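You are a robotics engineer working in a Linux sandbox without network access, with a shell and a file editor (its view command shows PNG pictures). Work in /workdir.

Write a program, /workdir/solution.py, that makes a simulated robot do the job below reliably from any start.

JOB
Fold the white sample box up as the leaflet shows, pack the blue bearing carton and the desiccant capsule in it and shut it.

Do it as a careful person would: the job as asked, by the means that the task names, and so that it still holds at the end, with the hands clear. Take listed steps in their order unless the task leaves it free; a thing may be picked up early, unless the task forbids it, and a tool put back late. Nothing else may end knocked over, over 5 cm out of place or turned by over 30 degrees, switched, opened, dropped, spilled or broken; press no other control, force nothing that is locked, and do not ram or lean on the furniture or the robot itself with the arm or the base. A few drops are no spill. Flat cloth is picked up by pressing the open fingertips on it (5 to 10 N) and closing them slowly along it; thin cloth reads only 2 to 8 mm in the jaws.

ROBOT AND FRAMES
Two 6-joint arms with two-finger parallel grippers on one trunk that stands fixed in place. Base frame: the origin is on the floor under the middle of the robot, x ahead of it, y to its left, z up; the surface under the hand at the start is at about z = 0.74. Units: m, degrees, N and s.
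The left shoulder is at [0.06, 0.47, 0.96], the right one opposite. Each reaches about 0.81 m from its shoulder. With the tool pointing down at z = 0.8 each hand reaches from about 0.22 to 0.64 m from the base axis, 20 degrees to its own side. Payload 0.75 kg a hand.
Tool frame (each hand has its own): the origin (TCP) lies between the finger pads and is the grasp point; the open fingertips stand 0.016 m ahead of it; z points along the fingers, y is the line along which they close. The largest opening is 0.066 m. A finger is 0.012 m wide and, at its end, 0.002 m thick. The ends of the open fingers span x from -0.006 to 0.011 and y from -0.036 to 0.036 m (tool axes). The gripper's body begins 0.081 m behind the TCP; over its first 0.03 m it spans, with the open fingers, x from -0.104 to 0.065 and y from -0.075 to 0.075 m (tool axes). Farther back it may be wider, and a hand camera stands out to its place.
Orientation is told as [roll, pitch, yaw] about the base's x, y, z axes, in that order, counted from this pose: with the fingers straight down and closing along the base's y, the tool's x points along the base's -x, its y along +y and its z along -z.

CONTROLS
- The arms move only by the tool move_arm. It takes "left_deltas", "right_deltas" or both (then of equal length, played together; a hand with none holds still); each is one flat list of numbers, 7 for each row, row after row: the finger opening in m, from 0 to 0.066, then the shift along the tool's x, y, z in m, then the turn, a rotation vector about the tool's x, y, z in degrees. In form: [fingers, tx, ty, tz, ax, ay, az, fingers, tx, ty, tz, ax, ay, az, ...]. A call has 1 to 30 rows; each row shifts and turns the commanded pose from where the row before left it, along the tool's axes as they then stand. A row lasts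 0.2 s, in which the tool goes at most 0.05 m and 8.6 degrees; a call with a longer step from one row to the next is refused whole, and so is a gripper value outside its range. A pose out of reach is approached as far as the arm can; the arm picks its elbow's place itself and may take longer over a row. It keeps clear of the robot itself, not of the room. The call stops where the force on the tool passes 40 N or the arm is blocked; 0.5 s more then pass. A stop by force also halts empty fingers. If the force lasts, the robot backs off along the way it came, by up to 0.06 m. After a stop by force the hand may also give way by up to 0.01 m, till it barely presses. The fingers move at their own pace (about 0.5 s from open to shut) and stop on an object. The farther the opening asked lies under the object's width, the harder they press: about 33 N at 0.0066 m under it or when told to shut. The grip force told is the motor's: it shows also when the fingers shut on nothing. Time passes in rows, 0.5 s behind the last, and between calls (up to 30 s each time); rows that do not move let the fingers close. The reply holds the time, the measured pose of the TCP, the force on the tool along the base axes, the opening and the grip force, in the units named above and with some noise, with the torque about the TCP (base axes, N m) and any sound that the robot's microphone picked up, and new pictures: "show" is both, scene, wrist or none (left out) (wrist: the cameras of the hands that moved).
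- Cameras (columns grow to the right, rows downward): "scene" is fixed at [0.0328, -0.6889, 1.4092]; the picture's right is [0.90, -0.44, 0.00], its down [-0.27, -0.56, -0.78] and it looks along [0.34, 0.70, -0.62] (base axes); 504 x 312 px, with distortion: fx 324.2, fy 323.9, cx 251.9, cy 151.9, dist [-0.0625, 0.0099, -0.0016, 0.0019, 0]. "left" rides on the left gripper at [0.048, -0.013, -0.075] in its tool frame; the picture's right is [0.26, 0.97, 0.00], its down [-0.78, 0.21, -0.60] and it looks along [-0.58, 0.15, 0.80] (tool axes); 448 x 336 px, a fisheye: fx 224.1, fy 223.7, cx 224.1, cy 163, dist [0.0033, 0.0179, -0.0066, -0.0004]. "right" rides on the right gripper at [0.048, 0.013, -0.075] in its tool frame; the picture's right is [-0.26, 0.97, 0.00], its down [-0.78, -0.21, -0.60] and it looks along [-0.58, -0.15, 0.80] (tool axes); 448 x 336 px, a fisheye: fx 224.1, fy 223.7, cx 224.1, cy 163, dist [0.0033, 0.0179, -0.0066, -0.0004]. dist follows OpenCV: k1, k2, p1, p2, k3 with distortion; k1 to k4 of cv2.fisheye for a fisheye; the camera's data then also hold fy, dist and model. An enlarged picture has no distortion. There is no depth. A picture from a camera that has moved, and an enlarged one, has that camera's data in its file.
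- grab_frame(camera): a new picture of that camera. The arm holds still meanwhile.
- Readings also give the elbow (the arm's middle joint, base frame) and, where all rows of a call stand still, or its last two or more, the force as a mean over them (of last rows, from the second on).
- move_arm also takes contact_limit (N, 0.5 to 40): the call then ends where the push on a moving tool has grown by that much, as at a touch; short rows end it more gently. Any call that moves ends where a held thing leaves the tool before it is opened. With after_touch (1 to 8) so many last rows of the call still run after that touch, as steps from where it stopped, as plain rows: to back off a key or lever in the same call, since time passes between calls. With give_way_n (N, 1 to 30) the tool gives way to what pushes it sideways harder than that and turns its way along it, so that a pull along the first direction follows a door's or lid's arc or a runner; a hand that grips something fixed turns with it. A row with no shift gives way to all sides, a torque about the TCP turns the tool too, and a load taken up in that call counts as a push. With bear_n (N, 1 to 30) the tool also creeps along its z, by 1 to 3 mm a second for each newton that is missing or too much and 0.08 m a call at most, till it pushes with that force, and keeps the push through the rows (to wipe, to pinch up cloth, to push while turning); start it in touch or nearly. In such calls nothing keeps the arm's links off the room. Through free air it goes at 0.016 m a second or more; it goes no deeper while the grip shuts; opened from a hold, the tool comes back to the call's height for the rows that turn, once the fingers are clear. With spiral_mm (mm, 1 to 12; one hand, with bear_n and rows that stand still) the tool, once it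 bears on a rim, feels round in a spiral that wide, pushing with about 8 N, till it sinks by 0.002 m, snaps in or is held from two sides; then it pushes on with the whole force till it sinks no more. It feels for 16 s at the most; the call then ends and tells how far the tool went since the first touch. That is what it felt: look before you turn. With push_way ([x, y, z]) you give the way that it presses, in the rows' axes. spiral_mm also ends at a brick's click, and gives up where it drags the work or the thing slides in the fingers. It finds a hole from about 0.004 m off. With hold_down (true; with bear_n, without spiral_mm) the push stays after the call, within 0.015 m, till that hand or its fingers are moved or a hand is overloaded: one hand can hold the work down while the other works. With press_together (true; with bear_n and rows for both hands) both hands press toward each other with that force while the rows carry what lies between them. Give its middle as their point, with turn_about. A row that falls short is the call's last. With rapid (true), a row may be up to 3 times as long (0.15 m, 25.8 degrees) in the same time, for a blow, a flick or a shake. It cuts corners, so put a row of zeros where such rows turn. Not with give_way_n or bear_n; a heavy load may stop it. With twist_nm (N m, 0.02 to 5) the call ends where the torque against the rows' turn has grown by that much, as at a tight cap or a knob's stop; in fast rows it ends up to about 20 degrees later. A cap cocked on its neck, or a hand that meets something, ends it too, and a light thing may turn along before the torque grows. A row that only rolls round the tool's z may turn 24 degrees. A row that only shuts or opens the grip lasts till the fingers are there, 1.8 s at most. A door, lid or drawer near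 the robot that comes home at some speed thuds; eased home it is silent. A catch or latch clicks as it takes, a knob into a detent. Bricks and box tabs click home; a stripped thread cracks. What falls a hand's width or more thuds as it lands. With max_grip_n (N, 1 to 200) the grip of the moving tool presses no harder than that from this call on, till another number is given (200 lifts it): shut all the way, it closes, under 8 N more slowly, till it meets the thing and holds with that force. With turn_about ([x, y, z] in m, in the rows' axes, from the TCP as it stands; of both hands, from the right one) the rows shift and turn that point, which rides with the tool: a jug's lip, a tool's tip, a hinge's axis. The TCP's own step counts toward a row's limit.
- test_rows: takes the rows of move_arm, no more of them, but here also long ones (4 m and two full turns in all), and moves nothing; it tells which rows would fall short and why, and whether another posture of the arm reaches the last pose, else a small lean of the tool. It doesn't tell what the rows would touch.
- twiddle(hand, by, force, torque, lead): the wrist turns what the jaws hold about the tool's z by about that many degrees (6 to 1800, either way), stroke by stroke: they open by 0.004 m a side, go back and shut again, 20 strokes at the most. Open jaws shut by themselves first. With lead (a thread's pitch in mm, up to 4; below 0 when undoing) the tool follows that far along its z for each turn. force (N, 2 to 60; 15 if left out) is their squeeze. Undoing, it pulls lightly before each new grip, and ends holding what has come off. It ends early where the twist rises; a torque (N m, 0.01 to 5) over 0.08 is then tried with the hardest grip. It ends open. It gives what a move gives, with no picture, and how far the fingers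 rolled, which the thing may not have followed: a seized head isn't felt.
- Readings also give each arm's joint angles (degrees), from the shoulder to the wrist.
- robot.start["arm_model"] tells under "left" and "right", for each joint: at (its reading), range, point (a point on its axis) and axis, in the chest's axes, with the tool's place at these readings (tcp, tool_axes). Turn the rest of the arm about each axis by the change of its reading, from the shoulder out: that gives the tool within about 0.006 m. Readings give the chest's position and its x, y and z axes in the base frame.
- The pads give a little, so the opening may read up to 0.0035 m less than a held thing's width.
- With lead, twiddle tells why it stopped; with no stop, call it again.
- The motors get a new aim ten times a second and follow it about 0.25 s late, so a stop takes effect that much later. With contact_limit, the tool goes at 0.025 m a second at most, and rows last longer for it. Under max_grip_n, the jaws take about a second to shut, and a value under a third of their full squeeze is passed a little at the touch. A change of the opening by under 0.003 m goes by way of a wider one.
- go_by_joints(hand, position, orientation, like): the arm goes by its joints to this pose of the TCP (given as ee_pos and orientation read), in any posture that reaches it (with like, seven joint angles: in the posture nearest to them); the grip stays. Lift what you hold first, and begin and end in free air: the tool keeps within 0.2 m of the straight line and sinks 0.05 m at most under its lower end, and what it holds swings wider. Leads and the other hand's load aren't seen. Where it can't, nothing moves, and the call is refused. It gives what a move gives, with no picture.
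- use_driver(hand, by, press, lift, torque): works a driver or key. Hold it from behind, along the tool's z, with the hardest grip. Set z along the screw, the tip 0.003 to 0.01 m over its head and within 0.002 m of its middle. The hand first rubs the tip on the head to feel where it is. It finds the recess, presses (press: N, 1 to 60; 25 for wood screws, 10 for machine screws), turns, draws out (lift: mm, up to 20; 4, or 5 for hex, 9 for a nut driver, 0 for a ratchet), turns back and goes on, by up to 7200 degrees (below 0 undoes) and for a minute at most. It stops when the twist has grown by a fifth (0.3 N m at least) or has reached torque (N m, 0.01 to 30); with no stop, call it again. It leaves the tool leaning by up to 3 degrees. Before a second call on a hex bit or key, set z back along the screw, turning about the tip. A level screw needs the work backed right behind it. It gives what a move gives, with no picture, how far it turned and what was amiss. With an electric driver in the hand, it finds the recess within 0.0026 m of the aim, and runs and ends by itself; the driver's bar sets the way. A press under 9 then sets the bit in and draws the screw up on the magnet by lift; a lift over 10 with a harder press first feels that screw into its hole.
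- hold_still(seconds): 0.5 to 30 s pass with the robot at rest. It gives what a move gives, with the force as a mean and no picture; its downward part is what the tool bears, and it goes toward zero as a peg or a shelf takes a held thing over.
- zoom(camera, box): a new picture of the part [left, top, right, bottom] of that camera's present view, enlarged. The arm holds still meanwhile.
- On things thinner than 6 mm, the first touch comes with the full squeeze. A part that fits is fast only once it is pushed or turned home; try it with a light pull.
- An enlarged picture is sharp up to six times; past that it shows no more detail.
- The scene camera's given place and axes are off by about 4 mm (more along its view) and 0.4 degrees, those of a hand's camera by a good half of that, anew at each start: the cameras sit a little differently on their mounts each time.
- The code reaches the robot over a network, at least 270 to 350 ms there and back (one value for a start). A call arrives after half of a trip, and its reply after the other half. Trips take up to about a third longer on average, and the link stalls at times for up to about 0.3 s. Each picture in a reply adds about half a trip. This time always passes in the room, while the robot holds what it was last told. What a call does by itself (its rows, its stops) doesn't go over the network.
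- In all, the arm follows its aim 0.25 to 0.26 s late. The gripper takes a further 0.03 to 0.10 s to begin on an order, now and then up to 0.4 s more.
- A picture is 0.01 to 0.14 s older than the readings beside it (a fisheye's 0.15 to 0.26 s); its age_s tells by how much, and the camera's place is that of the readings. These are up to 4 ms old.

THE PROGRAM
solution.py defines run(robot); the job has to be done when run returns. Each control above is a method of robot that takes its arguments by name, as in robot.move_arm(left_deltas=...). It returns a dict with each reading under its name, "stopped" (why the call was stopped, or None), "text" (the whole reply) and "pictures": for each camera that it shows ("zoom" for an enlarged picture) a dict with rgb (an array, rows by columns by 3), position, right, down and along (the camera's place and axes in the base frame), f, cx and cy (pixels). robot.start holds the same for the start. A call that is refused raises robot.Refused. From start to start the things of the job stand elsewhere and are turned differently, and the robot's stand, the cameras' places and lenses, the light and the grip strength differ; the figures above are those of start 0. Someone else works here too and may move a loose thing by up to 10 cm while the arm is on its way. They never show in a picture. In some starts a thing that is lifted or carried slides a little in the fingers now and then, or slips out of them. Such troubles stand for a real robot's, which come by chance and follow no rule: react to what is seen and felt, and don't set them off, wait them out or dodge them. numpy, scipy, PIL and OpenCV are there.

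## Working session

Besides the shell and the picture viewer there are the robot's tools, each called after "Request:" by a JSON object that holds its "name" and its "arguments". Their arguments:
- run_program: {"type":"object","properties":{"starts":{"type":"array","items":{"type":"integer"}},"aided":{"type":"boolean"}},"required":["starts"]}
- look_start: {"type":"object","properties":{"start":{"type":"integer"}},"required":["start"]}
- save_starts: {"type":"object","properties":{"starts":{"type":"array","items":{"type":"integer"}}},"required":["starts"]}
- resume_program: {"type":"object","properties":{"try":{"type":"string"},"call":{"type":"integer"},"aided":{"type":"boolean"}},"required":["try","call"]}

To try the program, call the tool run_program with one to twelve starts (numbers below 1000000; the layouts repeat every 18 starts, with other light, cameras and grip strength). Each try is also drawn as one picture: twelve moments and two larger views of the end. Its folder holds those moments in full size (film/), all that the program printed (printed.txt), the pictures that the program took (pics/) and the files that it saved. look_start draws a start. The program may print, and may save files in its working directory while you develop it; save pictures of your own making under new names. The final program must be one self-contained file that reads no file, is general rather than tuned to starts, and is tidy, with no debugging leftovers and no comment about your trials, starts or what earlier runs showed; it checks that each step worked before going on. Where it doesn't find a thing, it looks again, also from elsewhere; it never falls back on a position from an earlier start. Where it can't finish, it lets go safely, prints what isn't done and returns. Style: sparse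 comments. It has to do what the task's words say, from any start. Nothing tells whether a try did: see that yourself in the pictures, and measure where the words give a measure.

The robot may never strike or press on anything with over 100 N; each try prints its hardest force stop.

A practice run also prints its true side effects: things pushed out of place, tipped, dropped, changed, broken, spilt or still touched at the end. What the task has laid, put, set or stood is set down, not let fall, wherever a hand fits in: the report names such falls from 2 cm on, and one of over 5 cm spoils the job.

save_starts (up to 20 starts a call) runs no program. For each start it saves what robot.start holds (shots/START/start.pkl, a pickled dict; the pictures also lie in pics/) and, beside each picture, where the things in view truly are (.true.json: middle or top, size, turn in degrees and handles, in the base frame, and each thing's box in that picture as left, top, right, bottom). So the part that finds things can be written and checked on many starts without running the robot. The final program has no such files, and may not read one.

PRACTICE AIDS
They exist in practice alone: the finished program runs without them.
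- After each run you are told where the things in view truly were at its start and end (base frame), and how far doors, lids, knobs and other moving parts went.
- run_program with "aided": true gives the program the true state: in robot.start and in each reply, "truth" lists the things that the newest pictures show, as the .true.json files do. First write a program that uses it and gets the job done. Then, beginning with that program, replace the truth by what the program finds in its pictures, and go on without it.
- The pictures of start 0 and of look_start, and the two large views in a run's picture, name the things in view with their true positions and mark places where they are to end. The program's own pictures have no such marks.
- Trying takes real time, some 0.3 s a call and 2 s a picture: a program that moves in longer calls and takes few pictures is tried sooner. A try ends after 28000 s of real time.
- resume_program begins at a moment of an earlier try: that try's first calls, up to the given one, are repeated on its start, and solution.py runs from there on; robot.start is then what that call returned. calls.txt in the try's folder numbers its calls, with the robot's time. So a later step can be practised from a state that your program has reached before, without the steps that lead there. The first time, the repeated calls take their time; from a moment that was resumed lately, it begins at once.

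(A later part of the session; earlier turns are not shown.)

Request:
{"name": "run_program", "arguments": {"starts": [2049,2066,2068,2052,2057,2059,2060,2061,2063,2069], "aided": true}}

```text
start 2049: the program ran to its end; ended at 1002 s after 375 calls; force stops 0; side effects: none; picture: runs/110_start2049/film.png
truly, at the start (base frame, m): white sample box middle [0.328, -0.04, 0.741], turned 143.0 degrees; blue bearing carton middle [0.45, 0.221, 0.75], turned 174.0 degrees; white sample box inside top [0.327, -0.042, 0.743], turned 143.0 degrees; desiccant capsule middle [0.543, 0.084, 0.75], turned -35.0 degrees; white sample box left side middle [0.408, -0.101, 0.741], turned to -0.0 degrees (shut 90.0, open 0.0); white sample box back wall middle [0.264, -0.125, 0.741], turned to -0.0 degrees (shut 90.0, open 0.0); white sample box left back ear middle [0.344, -0.186, 0.741], turned to 0.0 degrees (shut 90.0, open 0.0); white sample box right side middle [0.247, 0.021, 0.741], turned to 0.0 degrees (shut 90.0, open 0.0); white sample box front wall middle [0.392, 0.044, 0.741], turned to -0.0 degrees (shut 90.0, open 0.0); white sample box left front ear middle [0.473, -0.016, 0.741], turned to -0.0 degrees (shut 90.0, open 0.0); white sample box right back ear middle [0.183, -0.064, 0.741], turned to 0.0 degrees (shut 90.0, open 0.0); white sample box wall top middle [0.409, 0.067, 0.741], turned to -0.0 degrees (shut 90.0, open 0.0); white sample box lid middle [0.203, -0.206, 0.741], turned to -0.0 degrees (shut 90.0, open 0.0); white sample box right front ear middle [0.312, 0.106, 0.741], turned to -0.0 degrees (shut 90.0, open 0.0); white sample box left lid wing middle [0.273, -0.263, 0.741], turned to 0.0 degrees (shut 90.0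, open 0.0); white sample box inner wall middle [0.425, 0.089, 0.741], turned to -0.0 degrees (shut 90.0, open 0.0)
truly, at the end (base frame, m): white sample box middle [0.354, -0.076, 0.741], turned -179.0 degrees; white sample box inside top [0.354, -0.077, 0.743], turned -179.0 degrees; white sample box back wall middle [0.356, -0.158, 0.766], turned to 87.4 degrees (shut 90.0, open 0.0); white sample box lid middle [0.354, -0.083, 0.79], turned to 92.7 degrees (shut 90.0, open 0.0); white sample box right lid wing middle [0.282, -0.081, 0.771], turned to 89.7 degrees (shut 90.0, open 0.0); white sample box right side middle [0.277, -0.078, 0.766], turned to 89.2 degrees (shut 90.0, open 0.0); white sample box left side middle [0.43, -0.074, 0.766], turned to 89.2 degrees (shut 90.0, open 0.0); white sample box wall top middle [0.352, 0.003, 0.791], turned to 88.9 degrees (shut 90.0, open 0.0); white sample box lid flap middle [0.352, -0.005, 0.77], turned to 87.0 degrees (shut 90.0, open 0.0); white sample box front wall middle [0.352, 0.006, 0.766], turned to 89.4 degrees (shut 90.0, open 0.0); white sample box right front ear middle [0.304, 0.002, 0.766], turned to 89.6 degrees (shut 90.0, open 0.0); white sample box inner wall middle [0.352, -0.001, 0.766], turned to 90.3 degrees (shut 90.0, open 0.0); leaflet middle [0.652, -0.201, 0.873], turned -98.0 degrees
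truly, parts that move: white sample box left side turns from 90 (shut) to 0 (open) degrees: -0 at the start, -0 to 149.9 on the way, 89.2 at the end; white sample box back wall turns from 90 (shut) to 0 (open) degrees: -0 at the start, -0 to 90.5 on the way, 87.4 at the end; white sample box left back ear turns from 90 (shut) to 0 (open) degrees: 0 at the start, -37.9 to 167.1 on the way, 89.4 at the end; white sample box right side turns from 90 (shut) to 0 (open) degrees: 0 at the start, -0.1 to 153.7 on the way, 89.2 at the end; white sample box front wall turns from 90 (shut) to 0 (open) degrees: -0 at the start, -0.1 to 91 on the way, 89.4 at the end; white sample box left front ear turns from 90 (shut) to 0 (open) degrees: -0 at the start, -37.9 to 159.5 on the way, 89.6 at the end; white sample box right back ear turns from 90 (shut) to 0 (open) degrees: 0 at the start, -50.5 to 170.7 on the way, 89.4 at the end; white sample box wall top turns from 90 (shut) to 0 (open) degrees: -0 at the start, -0.5 to 97.4 on the way, 88.9 at the end
   ## heard click, click
DONE

start 2066: the program ran to its end; ended at 1124 s after 433 calls; force stops 0; side effects: none; picture: runs/110_start2066/film.png
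truly, at the start (base frame, m): white sample box middle [0.38, -0.131, 0.741], turned 150.0 degrees; blue bearing carton middle [0.344, 0.221, 0.75], turned -110.0 degrees; white sample box inside top [0.379, -0.132, 0.743], turned 150.0 degrees; desiccant capsule middle [0.368, 0.104, 0.75], turned -147.0 degrees; white sample box right side middle [0.293, -0.08, 0.741], turned to -0.0 degrees (shut 90.0, open 0.0); white sample box back wall middle [0.326, -0.223, 0.741], turned to -0.0 degrees (shut 90.0, open 0.0); white sample box right back ear middle [0.239, -0.171, 0.741], turned to 0.0 degrees (shut 90.0, open 0.0); white sample box front wall middle [0.434, -0.039, 0.741], turned to -0.0 degrees (shut 90.0, open 0.0); white sample box right front ear middle [0.347, 0.013, 0.741], turned to -0.0 degrees (shut 90.0, open 0.0); white sample box left side middle [0.467, -0.182, 0.741], turned to -0.0 degrees (shut 90.0, open 0.0); white sample box wall top middle [0.448, -0.015, 0.741], turned to -0.0 degrees (shut 90.0, open 0.0); white sample box left back ear middle [0.414, -0.273, 0.741], turned to 0.0 degrees (shut 90.0, open 0.0); white sample box inner wall middle [0.462, 0.009, 0.741], turned to -0.0 degrees (shut 90.0, open 0.0); white sample box left front ear middle [0.522, -0.089, 0.741], turned to -0.0 degrees (shut 90.0, open 0.0); white sample box lid middle [0.275, -0.31, 0.741], turned to -0.0 degrees (shut 90.0, open 0.0); white sample box right lid wing middle [0.195, -0.266, 0.741], turned to 0.0 degrees (shut 90.0, open 0.0)
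truly, at the end (base frame, m): white sample box middle [0.364, -0.066, 0.741], turned -175.0 degrees; white sample box inside top [0.364, -0.068, 0.743], turned -175.0 degrees; white sample box right back ear middle [0.322, -0.149, 0.766], turned to 89.4 degrees (shut 90.0, open 0.0); white sample box back wall middle [0.371, -0.149, 0.766], turned to 87.4 degrees (shut 90.0, open 0.0); white sample box lid middle [0.365, -0.074, 0.79], turned to 92.7 degrees (shut 90.0, open 0.0); white sample box right lid wing middle [0.293, -0.077, 0.771], turned to 91.0 degrees (shut 90.0, open 0.0); white sample box right side middle [0.287, -0.073, 0.766], turned to 89.2 degrees (shut 90.0, open 0.0); white sample box wall top middle [0.357, 0.012, 0.791], turned to 89.2 degrees (shut 90.0, open 0.0); white sample box left side middle [0.441, -0.06, 0.766], turned to 89.2 degrees (shut 90.0, open 0.0); white sample box front wall middle [0.357, 0.015, 0.766], turned to 89.4 degrees (shut 90.0, open 0.0); white sample box right front ear middle [0.31, 0.007, 0.766], turned to 89.6 degrees (shut 90.0, open 0.0); white sample box inner wall middle [0.357, 0.008, 0.766], turned to 90.0 degrees (shut 90.0, open 0.0); white sample box lid flap middle [0.358, 0.004, 0.77], turned to 86.9 degrees (shut 90.0, open 0.0)
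truly, parts that move: white sample box right side turns from 90 (shut) to 0 (open) degrees: -0 at the start, -0.1 to 157.6 on the way, 89.2 at the end; white sample box back wall turns from 90 (shut) to 0 (open) degrees: -0 at the start, -0 to 90.5 on the way, 87.4 at the end; white sample box right back ear turns from 90 (shut) to 0 (open) degrees: 0 at the start, -63.7 to 170.8 on the way, 89.4 at the end; white sample box front wall turns from 90 (shut) to 0 (open) degrees: -0 at the start, -0.2 to 90.6 on the way, 89.4 at the end; white sample box right front ear turns from 90 (shut) to 0 (open) degrees: -0 at the start, -63.7 to 170.3 on the way, 89.6 at the end; white sample box left side turns from 90 (shut) to 0 (open) degrees: -0 at the start, -0 to 147.6 on the way, 89.2 at the end; white sample box wall top turns from 90 (shut) to 0 (open) degrees: -0 at the start, -0.5 to 104.5 on the way, 89.2 at the end; white sample box left back ear turns from 90 (shut) to 0 (open) degrees: 0 at the start, -29.3 to 169.8 on the way, 89.4 at the end
trying to move the carton aside: the carton is not where it was
   ## heard click, click
DONE

start 2068: the program ran to its end; ended at 1095 s after 414 calls; force stops 1, the hardest at 40 N; side effects: none; picture: runs/110_start2068/film.png
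truly, at the start (base frame, m): white sample box middle [0.397, -0.188, 0.741], turned 164.0 degrees; blue bearing carton middle [0.284, 0.148, 0.75], turned 122.0 degrees; white sample box inside top [0.397, -0.189, 0.743], turned 164.0 degrees; desiccant capsule middle [0.23, 0.255, 0.75], turned -20.0 degrees; white sample box right side middle [0.3, -0.159, 0.741], turned to -0.0 degrees (shut 90.0, open 0.0); white sample box right front ear middle [0.33, -0.056, 0.741], turned to -0.0 degrees (shut 90.0, open 0.0); white sample box right back ear middle [0.271, -0.261, 0.741], turned to 0.0 degrees (shut 90.0, open 0.0); white sample box front wall middle [0.427, -0.085, 0.741], turned to -0.0 degrees (shut 90.0, open 0.0); white sample box wall top middle [0.435, -0.059, 0.741], turned to -0.0 degrees (shut 90.0, open 0.0); white sample box back wall middle [0.368, -0.29, 0.741], turned to -0.0 degrees (shut 90.0, open 0.0); white sample box inner wall middle [0.442, -0.032, 0.741], turned to 0.0 degrees (shut 90.0, open 0.0); white sample box left side middle [0.494, -0.216, 0.741], turned to -0.0 degrees (shut 90.0, open 0.0); white sample box left front ear middle [0.524, -0.113, 0.741], turned to -0.0 degrees (shut 90.0, open 0.0); white sample box left back ear middle [0.465, -0.317, 0.741], turned to 0.0 degrees (shut 90.0, open 0.0); white sample box right lid wing middle [0.251, -0.364, 0.741], turned to 0.0 degrees (shut 90.0, open 0.0); white sample box lid middle [0.339, -0.387, 0.741], turned to 0.0 degrees (shut 90.0, open 0.0)
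truly, at the end (base frame, m): white sample box inside top [0.359, -0.078, 0.743], turned -178.0 degrees; white sample box right back ear middle [0.312, -0.156, 0.766], turned to 89.4 degrees (shut 90.0, open 0.0); white sample box back wall middle [0.362, -0.159, 0.766], turned to 87.5 degrees (shut 90.0, open 0.0); white sample box lid middle [0.359, -0.084, 0.789], turned to 93.5 degrees (shut 90.0, open 0.0); white sample box right lid wing middle [0.288, -0.083, 0.77], turned to 91.5 degrees (shut 90.0, open 0.0); white sample box right side middle [0.282, -0.079, 0.766], turned to 89.5 degrees (shut 90.0, open 0.0); white sample box left side middle [0.436, -0.074, 0.766], turned to 89.4 degrees (shut 90.0, open 0.0); white sample box wall top middle [0.357, 0.002, 0.791], turned to 88.3 degrees (shut 90.0, open 0.0); white sample box lid flap middle [0.357, -0.006, 0.768], turned to 86.2 degrees (shut 90.0, open 0.0); white sample box right front ear middle [0.309, 0.0, 0.766], turned to 89.6 degrees (shut 90.0, open 0.0); white sample box front wall middle [0.356, 0.005, 0.766], turned to 89.4 degrees (shut 90.0, open 0.0); white sample box inner wall middle [0.357, -0.002, 0.767], turned to 90.9 degrees (shut 90.0, open 0.0)
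truly, parts that move: white sample box right side turns from 90 (shut) to 0 (open) degrees: -0 at the start, -0.1 to 160.8 on the way, 89.5 at the end; white sample box right front ear turns from 90 (shut) to 0 (open) degrees: -0 at the start, -76.7 to 172 on the way, 89.6 at the end; white sample box right back ear turns from 90 (shut) to 0 (open) degrees: 0 at the start, -76.6 to 171.1 on the way, 89.4 at the end; white sample box front wall turns from 90 (shut) to 0 (open) degrees: -0 at the start, -0.3 to 90.8 on the way, 89.4 at the end; white sample box wall top turns from 90 (shut) to 0 (open) degrees: -0 at the start, -0.5 to 97.8 on the way, 88.3 at the end; white sample box back wall turns from 90 (shut) to 0 (open) degrees: -0 at the start, -0 to 90.5 on the way, 87.5 at the end; white sample box inner wall turns from 90 (shut) to 0 (open) degrees: 0 at the start, 0 to 109.7 on the way, 90.9 at the end; white sample box left side turns from 90 (shut) to 0 (open) degrees: -0 at the start, -0 to 149.4 on the way, 89.4 at the end
trying to slide the box into place: stopped in row 3 (right hand): the force on the tool passed its limit at 40 N (the readings are from after the stop); the commanded pose is now the measured one
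   ## heard click, click
DONE

start 2052: the program ran to its end; ended at 1070 s after 403 calls; force stops 0; side effects: none; picture: runs/110_start2052/film.png
truly, at the start (base frame, m): white sample box middle [0.343, -0.057, 0.741], turned 166.0 degrees; blue bearing carton middle [0.365, 0.347, 0.75], turned 60.0 degrees; white sample box inside top [0.343, -0.059, 0.743], turned 166.0 degrees; desiccant capsule middle [0.341, 0.203, 0.75], turned 69.0 degrees; white sample box right side middle [0.245, -0.033, 0.741], turned to -0.0 degrees (shut 90.0, open 0.0); white sample box right front ear middle [0.271, 0.071, 0.741], turned to -0.0 degrees (shut 90.0, open 0.0); white sample box front wall middle [0.369, 0.046, 0.741], turned to -0.0 degrees (shut 90.0, open 0.0); white sample box wall top middle [0.376, 0.073, 0.741], turned to -0.0 degrees (shut 90.0, open 0.0); white sample box inner wall middle [0.383, 0.099, 0.741], turned to 0.0 degrees (shut 90.0, open 0.0); white sample box right back ear middle [0.219, -0.135, 0.741], turned to 0.0 degrees (shut 90.0, open 0.0); white sample box back wall middle [0.317, -0.161, 0.741], turned to -0.0 degrees (shut 90.0, open 0.0); white sample box left side middle [0.441, -0.082, 0.741], turned to -0.0 degrees (shut 90.0, open 0.0); white sample box left front ear middle [0.467, 0.022, 0.741], turned to -0.0 degrees (shut 90.0, open 0.0); white sample box left back ear middle [0.415, -0.185, 0.741], turned to 0.0 degrees (shut 90.0, open 0.0); white sample box right lid wing middle [0.204, -0.239, 0.741], turned to 0.0 degrees (shut 90.0, open 0.0); white sample box lid middle [0.293, -0.259, 0.741], turned to 0.0 degrees (shut 90.0, open 0.0)
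truly, at the end (base frame, m): white sample box middle [0.359, -0.086, 0.741], turned -179.0 degrees; white sample box inside top [0.359, -0.087, 0.743], turned -179.0 degrees; white sample box right back ear middle [0.311, -0.165, 0.766], turned to 89.4 degrees (shut 90.0, open 0.0); white sample box back wall middle [0.36, -0.168, 0.766], turned to 87.4 degrees (shut 90.0, open 0.0); white sample box lid middle [0.359, -0.093, 0.79], turned to 92.7 degrees (shut 90.0, open 0.0); white sample box right lid wing middle [0.287, -0.091, 0.771], turned to 90.7 degrees (shut 90.0, open 0.0); white sample box right side middle [0.282, -0.087, 0.766], turned to 89.3 degrees (shut 90.0, open 0.0); white sample box left side middle [0.436, -0.084, 0.766], turned to 89.3 degrees (shut 90.0, open 0.0); white sample box wall top middle [0.358, -0.007, 0.791], turned to 88.9 degrees (shut 90.0, open 0.0); white sample box lid flap middle [0.358, -0.015, 0.77], turned to 86.9 degrees (shut 90.0, open 0.0); white sample box right front ear middle [0.31, -0.008, 0.766], turned to 89.6 degrees (shut 90.0, open 0.0); leaflet middle [0.604, -0.221, 0.873], turned -100.0 degrees; white sample box inner wall middle [0.358, -0.011, 0.766], turned to 90.3 degrees (shut 90.0, open 0.0); white sample box front wall middle [0.358, -0.004, 0.766], turned to 89.4 degrees (shut 90.0, open 0.0)
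truly, parts that move: white sample box right side turns from 90 (shut) to 0 (open) degrees: -0 at the start, -0 to 159.2 on the way, 89.3 at the end; white sample box right front ear turns from 90 (shut) to 0 (open) degrees: -0 at the start, -68.9 to 171.7 on the way, 89.6 at the end; white sample box front wall turns from 90 (shut) to 0 (open) degrees: -0 at the start, -0.3 to 90.8 on the way, 89.4 at the end; white sample box wall top turns from 90 (shut) to 0 (open) degrees: -0 at the start, -0.5 to 99 on the way, 88.9 at the end; white sample box inner wall turns from 90 (shut) to 0 (open) degrees: 0 at the start, 0 to 109.4 on the way, 90.3 at the end; white sample box right back ear turns from 90 (shut) to 0 (open) degrees: 0 at the start, -69 to 171.7 on the way, 89.4 at the end; white sample box back wall turns from 90 (shut) to 0 (open) degrees: -0 at the start, -0 to 90.5 on the way, 87.4 at the end; white sample box left side turns from 90 (shut) to 0 (open) degrees: -0 at the start, -0 to 150.5 on the way, 89.3 at the end
   ## heard click, click
trying to pack the carton: the carton is not where it was
DONE

start 2057: the program ran to its end; ended at 1077 s after 405 calls; force stops 0; side effects: none; picture: runs/110_start2057/film.png
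truly, at the start (base frame, m): white sample box middle [0.361, -0.112, 0.741], turned 150.0 degrees; blue bearing carton middle [0.315, 0.097, 0.75], turned -123.0 degrees; white sample box inside top [0.36, -0.113, 0.743], turned 150.0 degrees; desiccant capsule middle [0.471, 0.118, 0.75], turned 140.0 degrees; white sample box left side middle [0.448, -0.162, 0.741], turned to -0.0 degrees (shut 90.0, open 0.0); white sample box back wall middle [0.308, -0.204, 0.741], turned to -0.0 degrees (shut 90.0, open 0.0); white sample box left back ear middle [0.396, -0.254, 0.741], turned to 0.0 degrees (shut 90.0, open 0.0); white sample box front wall middle [0.413, -0.019, 0.741], turned to -0.0 degrees (shut 90.0, open 0.0); white sample box left front ear middle [0.502, -0.069, 0.741], turned to -0.0 degrees (shut 90.0, open 0.0); white sample box right side middle [0.273, -0.061, 0.741], turned to -0.0 degrees (shut 90.0, open 0.0); white sample box wall top middle [0.427, 0.005, 0.741], turned to -0.0 degrees (shut 90.0, open 0.0); white sample box right back ear middle [0.22, -0.153, 0.741], turned to 0.0 degrees (shut 90.0, open 0.0); white sample box inner wall middle [0.441, 0.029, 0.741], turned to 0.0 degrees (shut 90.0, open 0.0); white sample box right front ear middle [0.326, 0.032, 0.741], turned to -0.0 degrees (shut 90.0, open 0.0); white sample box lid middle [0.258, -0.292, 0.741], turned to 0.0 degrees (shut 90.0, open 0.0); white sample box left lid wing middle [0.335, -0.339, 0.741], turned to 0.0 degrees (shut 90.0, open 0.0)
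truly, at the end (base frame, m): white sample box middle [0.357, -0.077, 0.741], turned -179.0 degrees; white sample box inside top [0.357, -0.079, 0.743], turned -179.0 degrees; white sample box back wall middle [0.358, -0.16, 0.766], turned to 87.4 degrees (shut 90.0, open 0.0); white sample box lid middle [0.357, -0.084, 0.79], turned to 92.7 degrees (shut 90.0, open 0.0); white sample box right lid wing middle [0.285, -0.082, 0.771], turned to 91.7 degrees (shut 90.0, open 0.0); white sample box right side middle [0.28, -0.078, 0.766], turned to 89.3 degrees (shut 90.0, open 0.0); white sample box left side middle [0.433, -0.076, 0.766], turned to 89.3 degrees (shut 90.0, open 0.0); white sample box wall top middle [0.355, 0.002, 0.79], turned to 90.7 degrees (shut 90.0, open 0.0); white sample box lid flap middle [0.355, -0.007, 0.77], turned to 86.9 degrees (shut 90.0, open 0.0); white sample box right front ear middle [0.308, 0.001, 0.766], turned to 89.6 degrees (shut 90.0, open 0.0); white sample box front wall middle [0.355, 0.005, 0.766], turned to 89.4 degrees (shut 90.0, open 0.0); white sample box inner wall middle [0.355, -0.002, 0.766], turned to 88.5 degrees (shut 90.0, open 0.0); leaflet middle [0.723, -0.201, 0.873], turned -89.0 degrees
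truly, parts that move: white sample box left side turns from 90 (shut) to 0 (open) degrees: -0 at the start, -0 to 149.6 on the way, 89.3 at the end; white sample box back wall turns from 90 (shut) to 0 (open) degrees: -0 at the start, -0 to 90.5 on the way, 87.4 at the end; white sample box left back ear turns from 90 (shut) to 0 (open) degrees: 0 at the start, -36.9 to 168.6 on the way, 89.4 at the end; white sample box front wall turns from 90 (shut) to 0 (open) degrees: -0 at the start, -0.1 to 90.6 on the way, 89.4 at the end; white sample box left front ear turns from 90 (shut) to 0 (open) degrees: -0 at the start, -37 to 161 on the way, 89.6 at the end; white sample box right side turns from 90 (shut) to 0 (open) degrees: -0 at the start, -0 to 160 on the way, 89.3 at the end; white sample box wall top turns from 90 (shut) to 0 (open) degrees: -0 at the start, -0.5 to 107.5 on the way, 90.7 at the end; white sample box right back ear turns from 90 (shut) to 0 (open) degrees: 0 at the start, -73.4 to 170.8 on the way, 89.4 at the end
   ## heard click, click
DONE

start 2059: the program ran to its end; ended at 1061 s after 407 calls; force stops 1, the hardest at 40 N; side effects: none; picture: runs/110_start2059/film.png
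truly, at the start (base frame, m): white sample box middle [0.332, -0.121, 0.741], turned 169.0 degrees; blue bearing carton middle [0.445, 0.132, 0.75], turned 4.0 degrees; white sample box inside top [0.332, -0.123, 0.743], turned 169.0 degrees; desiccant capsule middle [0.42, 0.204, 0.75], turned 108.0 degrees; white sample box left side middle [0.432, -0.141, 0.741], turned to -0.0 degrees (shut 90.0, open 0.0); white sample box left back ear middle [0.411, -0.244, 0.741], turned to 0.0 degrees (shut 90.0, open 0.0); white sample box back wall middle [0.312, -0.226, 0.741], turned to -0.0 degrees (shut 90.0, open 0.0); white sample box left front ear middle [0.452, -0.035, 0.741], turned to -0.0 degrees (shut 90.0, open 0.0); white sample box front wall middle [0.353, -0.017, 0.741], turned to -0.0 degrees (shut 90.0, open 0.0); white sample box wall top middle [0.358, 0.01, 0.741], turned to -0.0 degrees (shut 90.0, open 0.0); white sample box right side middle [0.233, -0.102, 0.741], turned to -0.0 degrees (shut 90.0, open 0.0); white sample box inner wall middle [0.363, 0.037, 0.741], turned to 0.0 degrees (shut 90.0, open 0.0); white sample box right back ear middle [0.213, -0.206, 0.741], turned to 0.0 degrees (shut 90.0, open 0.0); white sample box right front ear middle [0.254, 0.003, 0.741], turned to -0.0 degrees (shut 90.0, open 0.0); white sample box left lid wing middle [0.381, -0.345, 0.741], turned to 0.0 degrees (shut 90.0, open 0.0); white sample box lid middle [0.293, -0.325, 0.741], turned to 0.0 degrees (shut 90.0, open 0.0)
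truly, at the end (base frame, m): white sample box middle [0.357, -0.076, 0.741], turned 179.0 degrees; white sample box inside top [0.357, -0.077, 0.743], turned 179.0 degrees; white sample box back wall middle [0.355, -0.158, 0.766], turned to 87.4 degrees (shut 90.0, open 0.0); white sample box lid middle [0.357, -0.083, 0.79], turned to 92.8 degrees (shut 90.0, open 0.0); white sample box right lid wing middle [0.285, -0.078, 0.771], turned to 90.7 degrees (shut 90.0, open 0.0); white sample box right side middle [0.28, -0.074, 0.766], turned to 89.5 degrees (shut 90.0, open 0.0); white sample box left side middle [0.433, -0.077, 0.766], turned to 89.3 degrees (shut 90.0, open 0.0); white sample box wall top middle [0.358, 0.003, 0.791], turned to 90.2 degrees (shut 90.0, open 0.0); white sample box lid flap middle [0.358, -0.005, 0.77], turned to 86.9 degrees (shut 90.0, open 0.0); white sample box right front ear middle [0.311, 0.004, 0.766], turned to 89.6 degrees (shut 90.0, open 0.0); white sample box inner wall middle [0.358, -0.001, 0.766], turned to 88.9 degrees (shut 90.0, open 0.0); white sample box front wall middle [0.359, 0.006, 0.766], turned to 89.4 degrees (shut 90.0, open 0.0)
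truly, parts that move: white sample box left side turns from 90 (shut) to 0 (open) degrees: -0 at the start, -0 to 149.6 on the way, 89.3 at the end; white sample box left back ear turns from 90 (shut) to 0 (open) degrees: 0 at the start, -36.8 to 169.6 on the way, 89.4 at the end; white sample box back wall turns from 90 (shut) to 0 (open) degrees: -0 at the start, -0 to 90.5 on the way, 87.4 at the end; white sample box left front ear turns from 90 (shut) to 0 (open) degrees: -0 at the start, -36.8 to 160.9 on the way, 89.6 at the end; white sample box front wall turns from 90 (shut) to 0 (open) degrees: -0 at the start, -0.1 to 91.3 on the way, 89.4 at the end; white sample box wall top turns from 90 (shut) to 0 (open) degrees: -0 at the start, -0.6 to 105 on the way, 90.2 at the end; white sample box right side turns from 90 (shut) to 0 (open) degrees: -0 at the start, -0.1 to 160.8 on the way, 89.5 at the end; white sample box inner wall turns from 90 (shut) to 0 (open) degrees: 0 at the start, -0.4 to 109.4 on the way, 88.9 at the end
trying to slide the box into place: stopped in row 6 (right hand): the force on the tool passed its limit at 40 N (the readings are from after the stop); the commanded pose is now the measured one
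trying to roll the front wall till its tabs click: the inner wall does not come home
   ## heard click, click
DONE

start 2060: the program ran to its end; ended at 973 s after 363 calls; force stops 0; side effects: none; picture: runs/110_start2060/film.png
truly, at the start (base frame, m): white sample box middle [0.344, -0.081, 0.741], turned 176.0 degrees; blue bearing carton middle [0.422, 0.155, 0.75], turned -72.0 degrees; white sample box inside top [0.344, -0.082, 0.743], turned 176.0 degrees; desiccant capsule middle [0.478, 0.235, 0.75], turned 71.0 degrees; white sample box back wall middle [0.338, -0.187, 0.741], turned to -0.0 degrees (shut 90.0, open 0.0); white sample box right side middle [0.243, -0.074, 0.741], turned to -0.0 degrees (shut 90.0, open 0.0); white sample box left side middle [0.445, -0.087, 0.741], turned to -0.0 degrees (shut 90.0, open 0.0); white sample box front wall middle [0.351, 0.025, 0.741], turned to -0.0 degrees (shut 90.0, open 0.0); white sample box right back ear middle [0.237, -0.18, 0.741], turned to 0.0 degrees (shut 90.0, open 0.0); white sample box left back ear middle [0.438, -0.193, 0.741], turned to 0.0 degrees (shut 90.0, open 0.0); white sample box wall top middle [0.353, 0.053, 0.741], turned to -0.0 degrees (shut 90.0, open 0.0); white sample box right front ear middle [0.25, 0.033, 0.741], turned to -0.0 degrees (shut 90.0, open 0.0); white sample box left front ear middle [0.452, 0.02, 0.741], turned to -0.0 degrees (shut 90.0, open 0.0); white sample box inner wall middle [0.355, 0.081, 0.741], turned to 0.0 degrees (shut 90.0, open 0.0); white sample box lid middle [0.331, -0.288, 0.741], turned to 0.0 degrees (shut 90.0, open 0.0); white sample box right lid wing middle [0.24, -0.285, 0.741], turned to 0.0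 degrees (shut 90.0, open 0.0)
truly, at the end (base frame, m): white sample box middle [0.364, -0.071, 0.741], turned -177.0 degrees; white sample box inside top [0.364, -0.073, 0.743], turned -177.0 degrees; white sample box right back ear middle [0.318, -0.152, 0.766], turned to 89.4 degrees (shut 90.0, open 0.0); white sample box back wall middle [0.368, -0.154, 0.766], turned to 87.4 degrees (shut 90.0, open 0.0); white sample box lid middle [0.364, -0.078, 0.79], turned to 92.7 degrees (shut 90.0, open 0.0); white sample box right lid wing middle [0.293, -0.078, 0.771], turned to 91.3 degrees (shut 90.0, open 0.0); white sample box right side middle [0.287, -0.075, 0.766], turned to 89.2 degrees (shut 90.0, open 0.0); white sample box left side middle [0.441, -0.068, 0.766], turned to 89.2 degrees (shut 90.0, open 0.0); white sample box wall top middle [0.36, 0.007, 0.791], turned to 88.9 degrees (shut 90.0, open 0.0); white sample box front wall middle [0.36, 0.011, 0.766], turned to 89.4 degrees (shut 90.0, open 0.0); white sample box right front ear middle [0.313, 0.005, 0.766], turned to 89.6 degrees (shut 90.0, open 0.0); white sample box inner wall middle [0.361, 0.004, 0.766], turned to 90.2 degrees (shut 90.0, open 0.0); white sample box lid flap middle [0.361, -0.001, 0.77], turned to 86.9 degrees (shut 90.0, open 0.0); leaflet middle [0.675, -0.147, 0.873], turned -78.0 degrees
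truly, parts that move: white sample box back wall turns from 90 (shut) to 0 (open) degrees: -0 at the start, -0.3 to 90.5 on the way, 87.4 at the end; white sample box right side turns from 90 (shut) to 0 (open) degrees: -0 at the start, -0.1 to 159.6 on the way, 89.2 at the end; white sample box left side turns from 90 (shut) to 0 (open) degrees: -0 at the start, -0 to 148.8 on the way, 89.2 at the end; white sample box front wall turns from 90 (shut) to 0 (open) degrees: -0 at the start, -0.1 to 90.5 on the way, 89.4 at the end; white sample box right back ear turns from 90 (shut) to 0 (open) degrees: 0 at the start, -71.5 to 171 on the way, 89.4 at the end; white sample box left back ear turns from 90 (shut) to 0 (open) degrees: 0 at the start, -33.8 to 170.5 on the way, 89.4 at the end; white sample box wall top turns from 90 (shut) to 0 (open) degrees: -0 at the start, -0.4 to 97.9 on the way, 88.9 at the end; white sample box right front ear turns from 90 (shut) to 0 (open) degrees: -0 at the start, -71.5 to 171.5 on the way, 89.6 at the end
   ## heard click, click
DONE

start 2061: the program ran to its end; ended at 1045 s after 400 calls; force stops 0; side effects: none; picture: runs/110_start2061/film.png
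truly, at the start (base frame, m): white sample box middle [0.366, -0.135, 0.741], turned 160.0 degrees; blue bearing carton middle [0.373, 0.156, 0.75], turned 111.0 degrees; white sample box inside top [0.365, -0.137, 0.743], turned 160.0 degrees; desiccant capsule middle [0.474, 0.181, 0.75], turned -137.0 degrees; white sample box right side middle [0.271, -0.1, 0.741], turned to -0.0 degrees (shut 90.0, open 0.0); white sample box back wall middle [0.329, -0.235, 0.741], turned to -0.0 degrees (shut 90.0, open 0.0); white sample box right back ear middle [0.235, -0.2, 0.741], turned to 0.0 degrees (shut 90.0, open 0.0); white sample box left side middle [0.461, -0.17, 0.741], turned to -0.0 degrees (shut 90.0, open 0.0); white sample box front wall middle [0.402, -0.035, 0.741], turned to -0.0 degrees (shut 90.0, open 0.0); white sample box left back ear middle [0.425, -0.269, 0.741], turned to 0.0 degrees (shut 90.0, open 0.0); white sample box right front ear middle [0.308, 0.001, 0.741], turned to -0.0 degrees (shut 90.0, open 0.0); white sample box lid middle [0.295, -0.33, 0.741], turned to 0.0 degrees (shut 90.0, open 0.0); white sample box wall top middle [0.412, -0.009, 0.741], turned to -0.0 degrees (shut 90.0, open 0.0); white sample box right lid wing middle [0.208, -0.302, 0.741], turned to 0.0 degrees (shut 90.0, open 0.0); white sample box left front ear middle [0.498, -0.069, 0.741], turned to -0.0 degrees (shut 90.0, open 0.0); white sample box inner wall middle [0.421, 0.017, 0.741], turned to 0.0 degrees (shut 90.0, open 0.0)
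truly, at the end (base frame, m): white sample box middle [0.36, -0.074, 0.741], turned -178.0 degrees; white sample box inside top [0.36, -0.075, 0.743], turned -178.0 degrees; white sample box back wall middle [0.363, -0.156, 0.766], turned to 87.4 degrees (shut 90.0, open 0.0); white sample box lid middle [0.36, -0.081, 0.79], turned to 92.7 degrees (shut 90.0, open 0.0); white sample box right lid wing middle [0.288, -0.08, 0.771], turned to 91.4 degrees (shut 90.0, open 0.0); white sample box right side middle [0.283, -0.076, 0.766], turned to 89.3 degrees (shut 90.0, open 0.0); white sample box left side middle [0.437, -0.071, 0.766], turned to 89.3 degrees (shut 90.0, open 0.0); white sample box wall top middle [0.357, 0.005, 0.791], turned to 88.4 degrees (shut 90.0, open 0.0); white sample box right front ear middle [0.31, 0.003, 0.766], turned to 89.6 degrees (shut 90.0, open 0.0); white sample box front wall middle [0.357, 0.008, 0.766], turned to 89.4 degrees (shut 90.0, open 0.0); white sample box lid flap middle [0.357, -0.003, 0.77], turned to 86.9 degrees (shut 90.0, open 0.0); white sample box inner wall middle [0.357, 0.001, 0.766], turned to 90.7 degrees (shut 90.0, open 0.0); leaflet middle [0.647, -0.087, 0.873], turned -86.0 degrees
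truly, parts that move: white sample box right side turns from 90 (shut) to 0 (open) degrees: -0 at the start, -0 to 157.1 on the way, 89.3 at the end; white sample box back wall turns from 90 (shut) to 0 (open) degrees: -0 at the start, -0.2 to 90.5 on the way, 87.4 at the end; white sample box right back ear turns from 90 (shut) to 0 (open) degrees: 0 at the start, -62.1 to 171 on the way, 89.5 at the end; white sample box left side turns from 90 (shut) to 0 (open) degrees: -0 at the start, -0 to 149.8 on the way, 89.3 at the end; white sample box front wall turns from 90 (shut) to 0 (open) degrees: -0 at the start, -0.3 to 90.5 on the way, 89.4 at the end; white sample box left back ear turns from 90 (shut) to 0 (open) degrees: 0 at the start, -37.2 to 165.5 on the way, 89.4 at the end; white sample box right front ear turns from 90 (shut) to 0 (open) degrees: -0 at the start, -62.2 to 171.1 on the way, 89.6 at the end; white sample box lid turns from 90 (shut) to 0 (open) degrees: 0 at the start, -0.2 to 92.8 on the way, 92.7 at the end
   ## heard click, click
DONE

start 2063: the program ran to its end; ended at 1020 s after 392 calls; force stops 0; side effects: none; picture: runs/110_start2063/film.png
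truly, at the start (base frame, m): white sample box middle [0.308, -0.089, 0.741], turned 149.0 degrees; blue bearing carton middle [0.284, 0.296, 0.75], turned -74.0 degrees; white sample box inside top [0.307, -0.091, 0.743], turned 149.0 degrees; desiccant capsule middle [0.35, 0.212, 0.75], turned 27.0 degrees; white sample box left side middle [0.395, -0.141, 0.741], turned to -0.0 degrees (shut 90.0, open 0.0); white sample box front wall middle [0.363, 0.002, 0.741], turned to -0.0 degrees (shut 90.0, open 0.0); white sample box left front ear middle [0.45, -0.049, 0.741], turned to -0.0 degrees (shut 90.0, open 0.0); white sample box back wall middle [0.254, -0.18, 0.741], turned to -0.0 degrees (shut 90.0, open 0.0); white sample box wall top middle [0.377, 0.026, 0.741], turned to -0.0 degrees (shut 90.0, open 0.0); white sample box left back ear middle [0.341, -0.232, 0.741], turned to 0.0 degrees (shut 90.0, open 0.0); white sample box right side middle [0.221, -0.037, 0.741], turned to -0.0 degrees (shut 90.0, open 0.0); leaflet middle [0.589, -0.087, 0.873], turned -91.0 degrees; white sample box inner wall middle [0.391, 0.049, 0.741], turned to 0.0 degrees (shut 90.0, open 0.0); white sample box right front ear middle [0.277, 0.055, 0.741], turned to -0.0 degrees (shut 90.0, open 0.0); white sample box right back ear middle [0.167, -0.128, 0.741], turned to 0.0 degrees (shut 90.0, open 0.0); white sample box lid middle [0.202, -0.267, 0.741], turned to 0.0 degrees (shut 90.0, open 0.0)
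truly, at the end (base frame, m): white sample box middle [0.361, -0.072, 0.741], turned -177.0 degrees; white sample box inside top [0.361, -0.074, 0.743], turned -177.0 degrees; white sample box back wall middle [0.365, -0.155, 0.766], turned to 87.6 degrees (shut 90.0, open 0.0); white sample box lid middle [0.361, -0.079, 0.787], turned to 94.9 degrees (shut 90.0, open 0.0); white sample box right lid wing middle [0.29, -0.08, 0.768], turned to 91.3 degrees (shut 90.0, open 0.0); white sample box right side middle [0.285, -0.076, 0.766], turned to 89.7 degrees (shut 90.0, open 0.0); white sample box left side middle [0.438, -0.068, 0.766], turned to 89.7 degrees (shut 90.0, open 0.0); white sample box wall top middle [0.357, 0.006, 0.79], turned to 90.6 degrees (shut 90.0, open 0.0); white sample box lid flap middle [0.358, -0.002, 0.764], turned to 84.8 degrees (shut 90.0, open 0.0); white sample box inner wall middle [0.357, 0.002, 0.766], turned to 88.6 degrees (shut 90.0, open 0.0); white sample box front wall middle [0.357, 0.01, 0.766], turned to 89.4 degrees (shut 90.0, open 0.0); leaflet middle [0.591, -0.086, 0.873], turned -90.0 degrees
truly, parts that move: white sample box left side turns from 90 (shut) to 0 (open) degrees: -0 at the start, -0 to 148.7 on the way, 89.7 at the end; white sample box front wall turns from 90 (shut) to 0 (open) degrees: -0 at the start, -0.1 to 90.6 on the way, 89.4 at the end; white sample box left front ear turns from 90 (shut) to 0 (open) degrees: -0 at the start, -33.7 to 157.2 on the way, 89.6 at the end; white sample box back wall turns from 90 (shut) to 0 (open) degrees: -0 at the start, -0 to 90.5 on the way, 87.6 at the end; white sample box wall top turns from 90 (shut) to 0 (open) degrees: -0 at the start, -0.5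 to 105.9 on the way, 90.6 at the end; white sample box left back ear turns from 90 (shut) to 0 (open) degrees: 0 at the start, -33.7 to 166.9 on the way, 89.5 at the end; white sample box right side turns from 90 (shut) to 0 (open) degrees: -0 at the start, -0 to 160.4 on the way, 89.7 at the end; white sample box inner wall turns from 90 (shut) to 0 (open) degrees: 0 at the start, 0 to 110 on the way, 88.6 at the end
   ## heard click, click
DONE

start 2069: the program ran to its end; ended at 1019 s after 391 calls; force stops 1, the hardest at 40 N; side effects: none; picture: runs/110_start2069/film.png
truly, at the start (base frame, m): white sample box middle [0.396, 0.01, 0.741], turned -165.0 degrees; blue bearing carton middle [0.44, 0.274, 0.75], turned 77.0 degrees; white sample box inside top [0.397, 0.008, 0.743], turned -165.0 degrees; desiccant capsule middle [0.388, 0.353, 0.75], turned 138.0 degrees; white sample box right side middle [0.299, -0.017, 0.741], turned to -0.0 degrees (shut 90.0, open 0.0); white sample box right back ear middle [0.327, -0.119, 0.741], turned to 0.0 degrees (shut 90.0, open 0.0); white sample box back wall middle [0.424, -0.093, 0.741], turned to -0.0 degrees (shut 90.0, open 0.0); white sample box right front ear middle [0.27, 0.087, 0.741], turned to -0.0 degrees (shut 90.0, open 0.0); white sample box front wall middle [0.368, 0.112, 0.741], turned to -0.0 degrees (shut 90.0, open 0.0); white sample box left side middle [0.494, 0.036, 0.741], turned to -0.0 degrees (shut 90.0, open 0.0); white sample box left back ear middle [0.521, -0.066, 0.741], turned to 0.0 degrees (shut 90.0, open 0.0); white sample box wall top middle [0.361, 0.139, 0.741], turned to -0.0 degrees (shut 90.0, open 0.0); white sample box right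 lid wing middle [0.364, -0.217, 0.741], turned to 0.0 degrees (shut 90.0, open 0.0); white sample box lid middle [0.451, -0.19, 0.741], turned to 0.0 degrees (shut 90.0, open 0.0); white sample box inner wall middle [0.354, 0.166, 0.741], turned to 0.0 degrees (shut 90.0, open 0.0); white sample box left front ear middle [0.465, 0.14, 0.741], turned to -0.0 degrees (shut 90.0, open 0.0)
truly, at the end (base frame, m): white sample box middle [0.352, -0.071, 0.741], turned -178.0 degrees; white sample box inside top [0.352, -0.073, 0.743], turned -178.0 degrees; white sample box right back ear middle [0.305, -0.151, 0.766], turned to 89.4 degrees (shut 90.0, open 0.0); white sample box back wall middle [0.355, -0.154, 0.766], turned to 87.4 degrees (shut 90.0, open 0.0); white sample box lid middle [0.352, -0.078, 0.79], turned to 92.6 degrees (shut 90.0, open 0.0); white sample box right lid wing middle [0.281, -0.078, 0.771], turned to 93.9 degrees (shut 90.0, open 0.0); white sample box right side middle [0.275, -0.074, 0.766], turned to 89.2 degrees (shut 90.0, open 0.0); white sample box left side middle [0.429, -0.069, 0.766], turned to 89.2 degrees (shut 90.0, open 0.0); white sample box wall top middle [0.349, 0.007, 0.791], turned to 88.6 degrees (shut 90.0, open 0.0); white sample box lid flap middle [0.349, -0.001, 0.77], turned to 86.9 degrees (shut 90.0, open 0.0); white sample box front wall middle [0.349, 0.01, 0.766], turned to 89.4 degrees (shut 90.0, open 0.0); white sample box right front ear middle [0.302, 0.005, 0.766], turned to 89.6 degrees (shut 90.0, open 0.0); white sample box inner wall middle [0.349, 0.003, 0.766], turned to 90.6 degrees (shut 90.0, open 0.0)
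truly, parts that move: white sample box right side turns from 90 (shut) to 0 (open) degrees: -0 at the start, -0.1 to 157.2 on the way, 89.2 at the end; white sample box right back ear turns from 90 (shut) to 0 (open) degrees: 0 at the start, -62.2 to 171.3 on the way, 89.4 at the end; white sample box back wall turns from 90 (shut) to 0 (open) degrees: -0 at the start, -0 to 90.5 on the way, 87.4 at the end; white sample box right front ear turns from 90 (shut) to 0 (open) degrees: -0 at the start, -62.3 to 170.1 on the way, 89.6 at the end; white sample box front wall turns from 90 (shut) to 0 (open) degrees: -0 at the start, -0.1 to 91 on the way, 89.4 at the end; white sample box left side turns from 90 (shut) to 0 (open) degrees: -0 at the start, -0 to 148.4 on the way, 89.2 at the end; white sample box left back ear turns from 90 (shut) to 0 (open) degrees: 0 at the start, -31.8 to 167.9 on the way, 89.4 at the end; white sample box wall top turns from 90 (shut) to 0 (open) degrees: -0 at the start, -0.4 to 104.4 on the way, 88.6 at the end
trying to crease the far side: stopped in row 14 (left hand): the force on the tool passed its limit at 40 N (the readings are from after the stop) (hand on the other arm); the commanded pose is now the measured one
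   ## heard click, click
DONE
```

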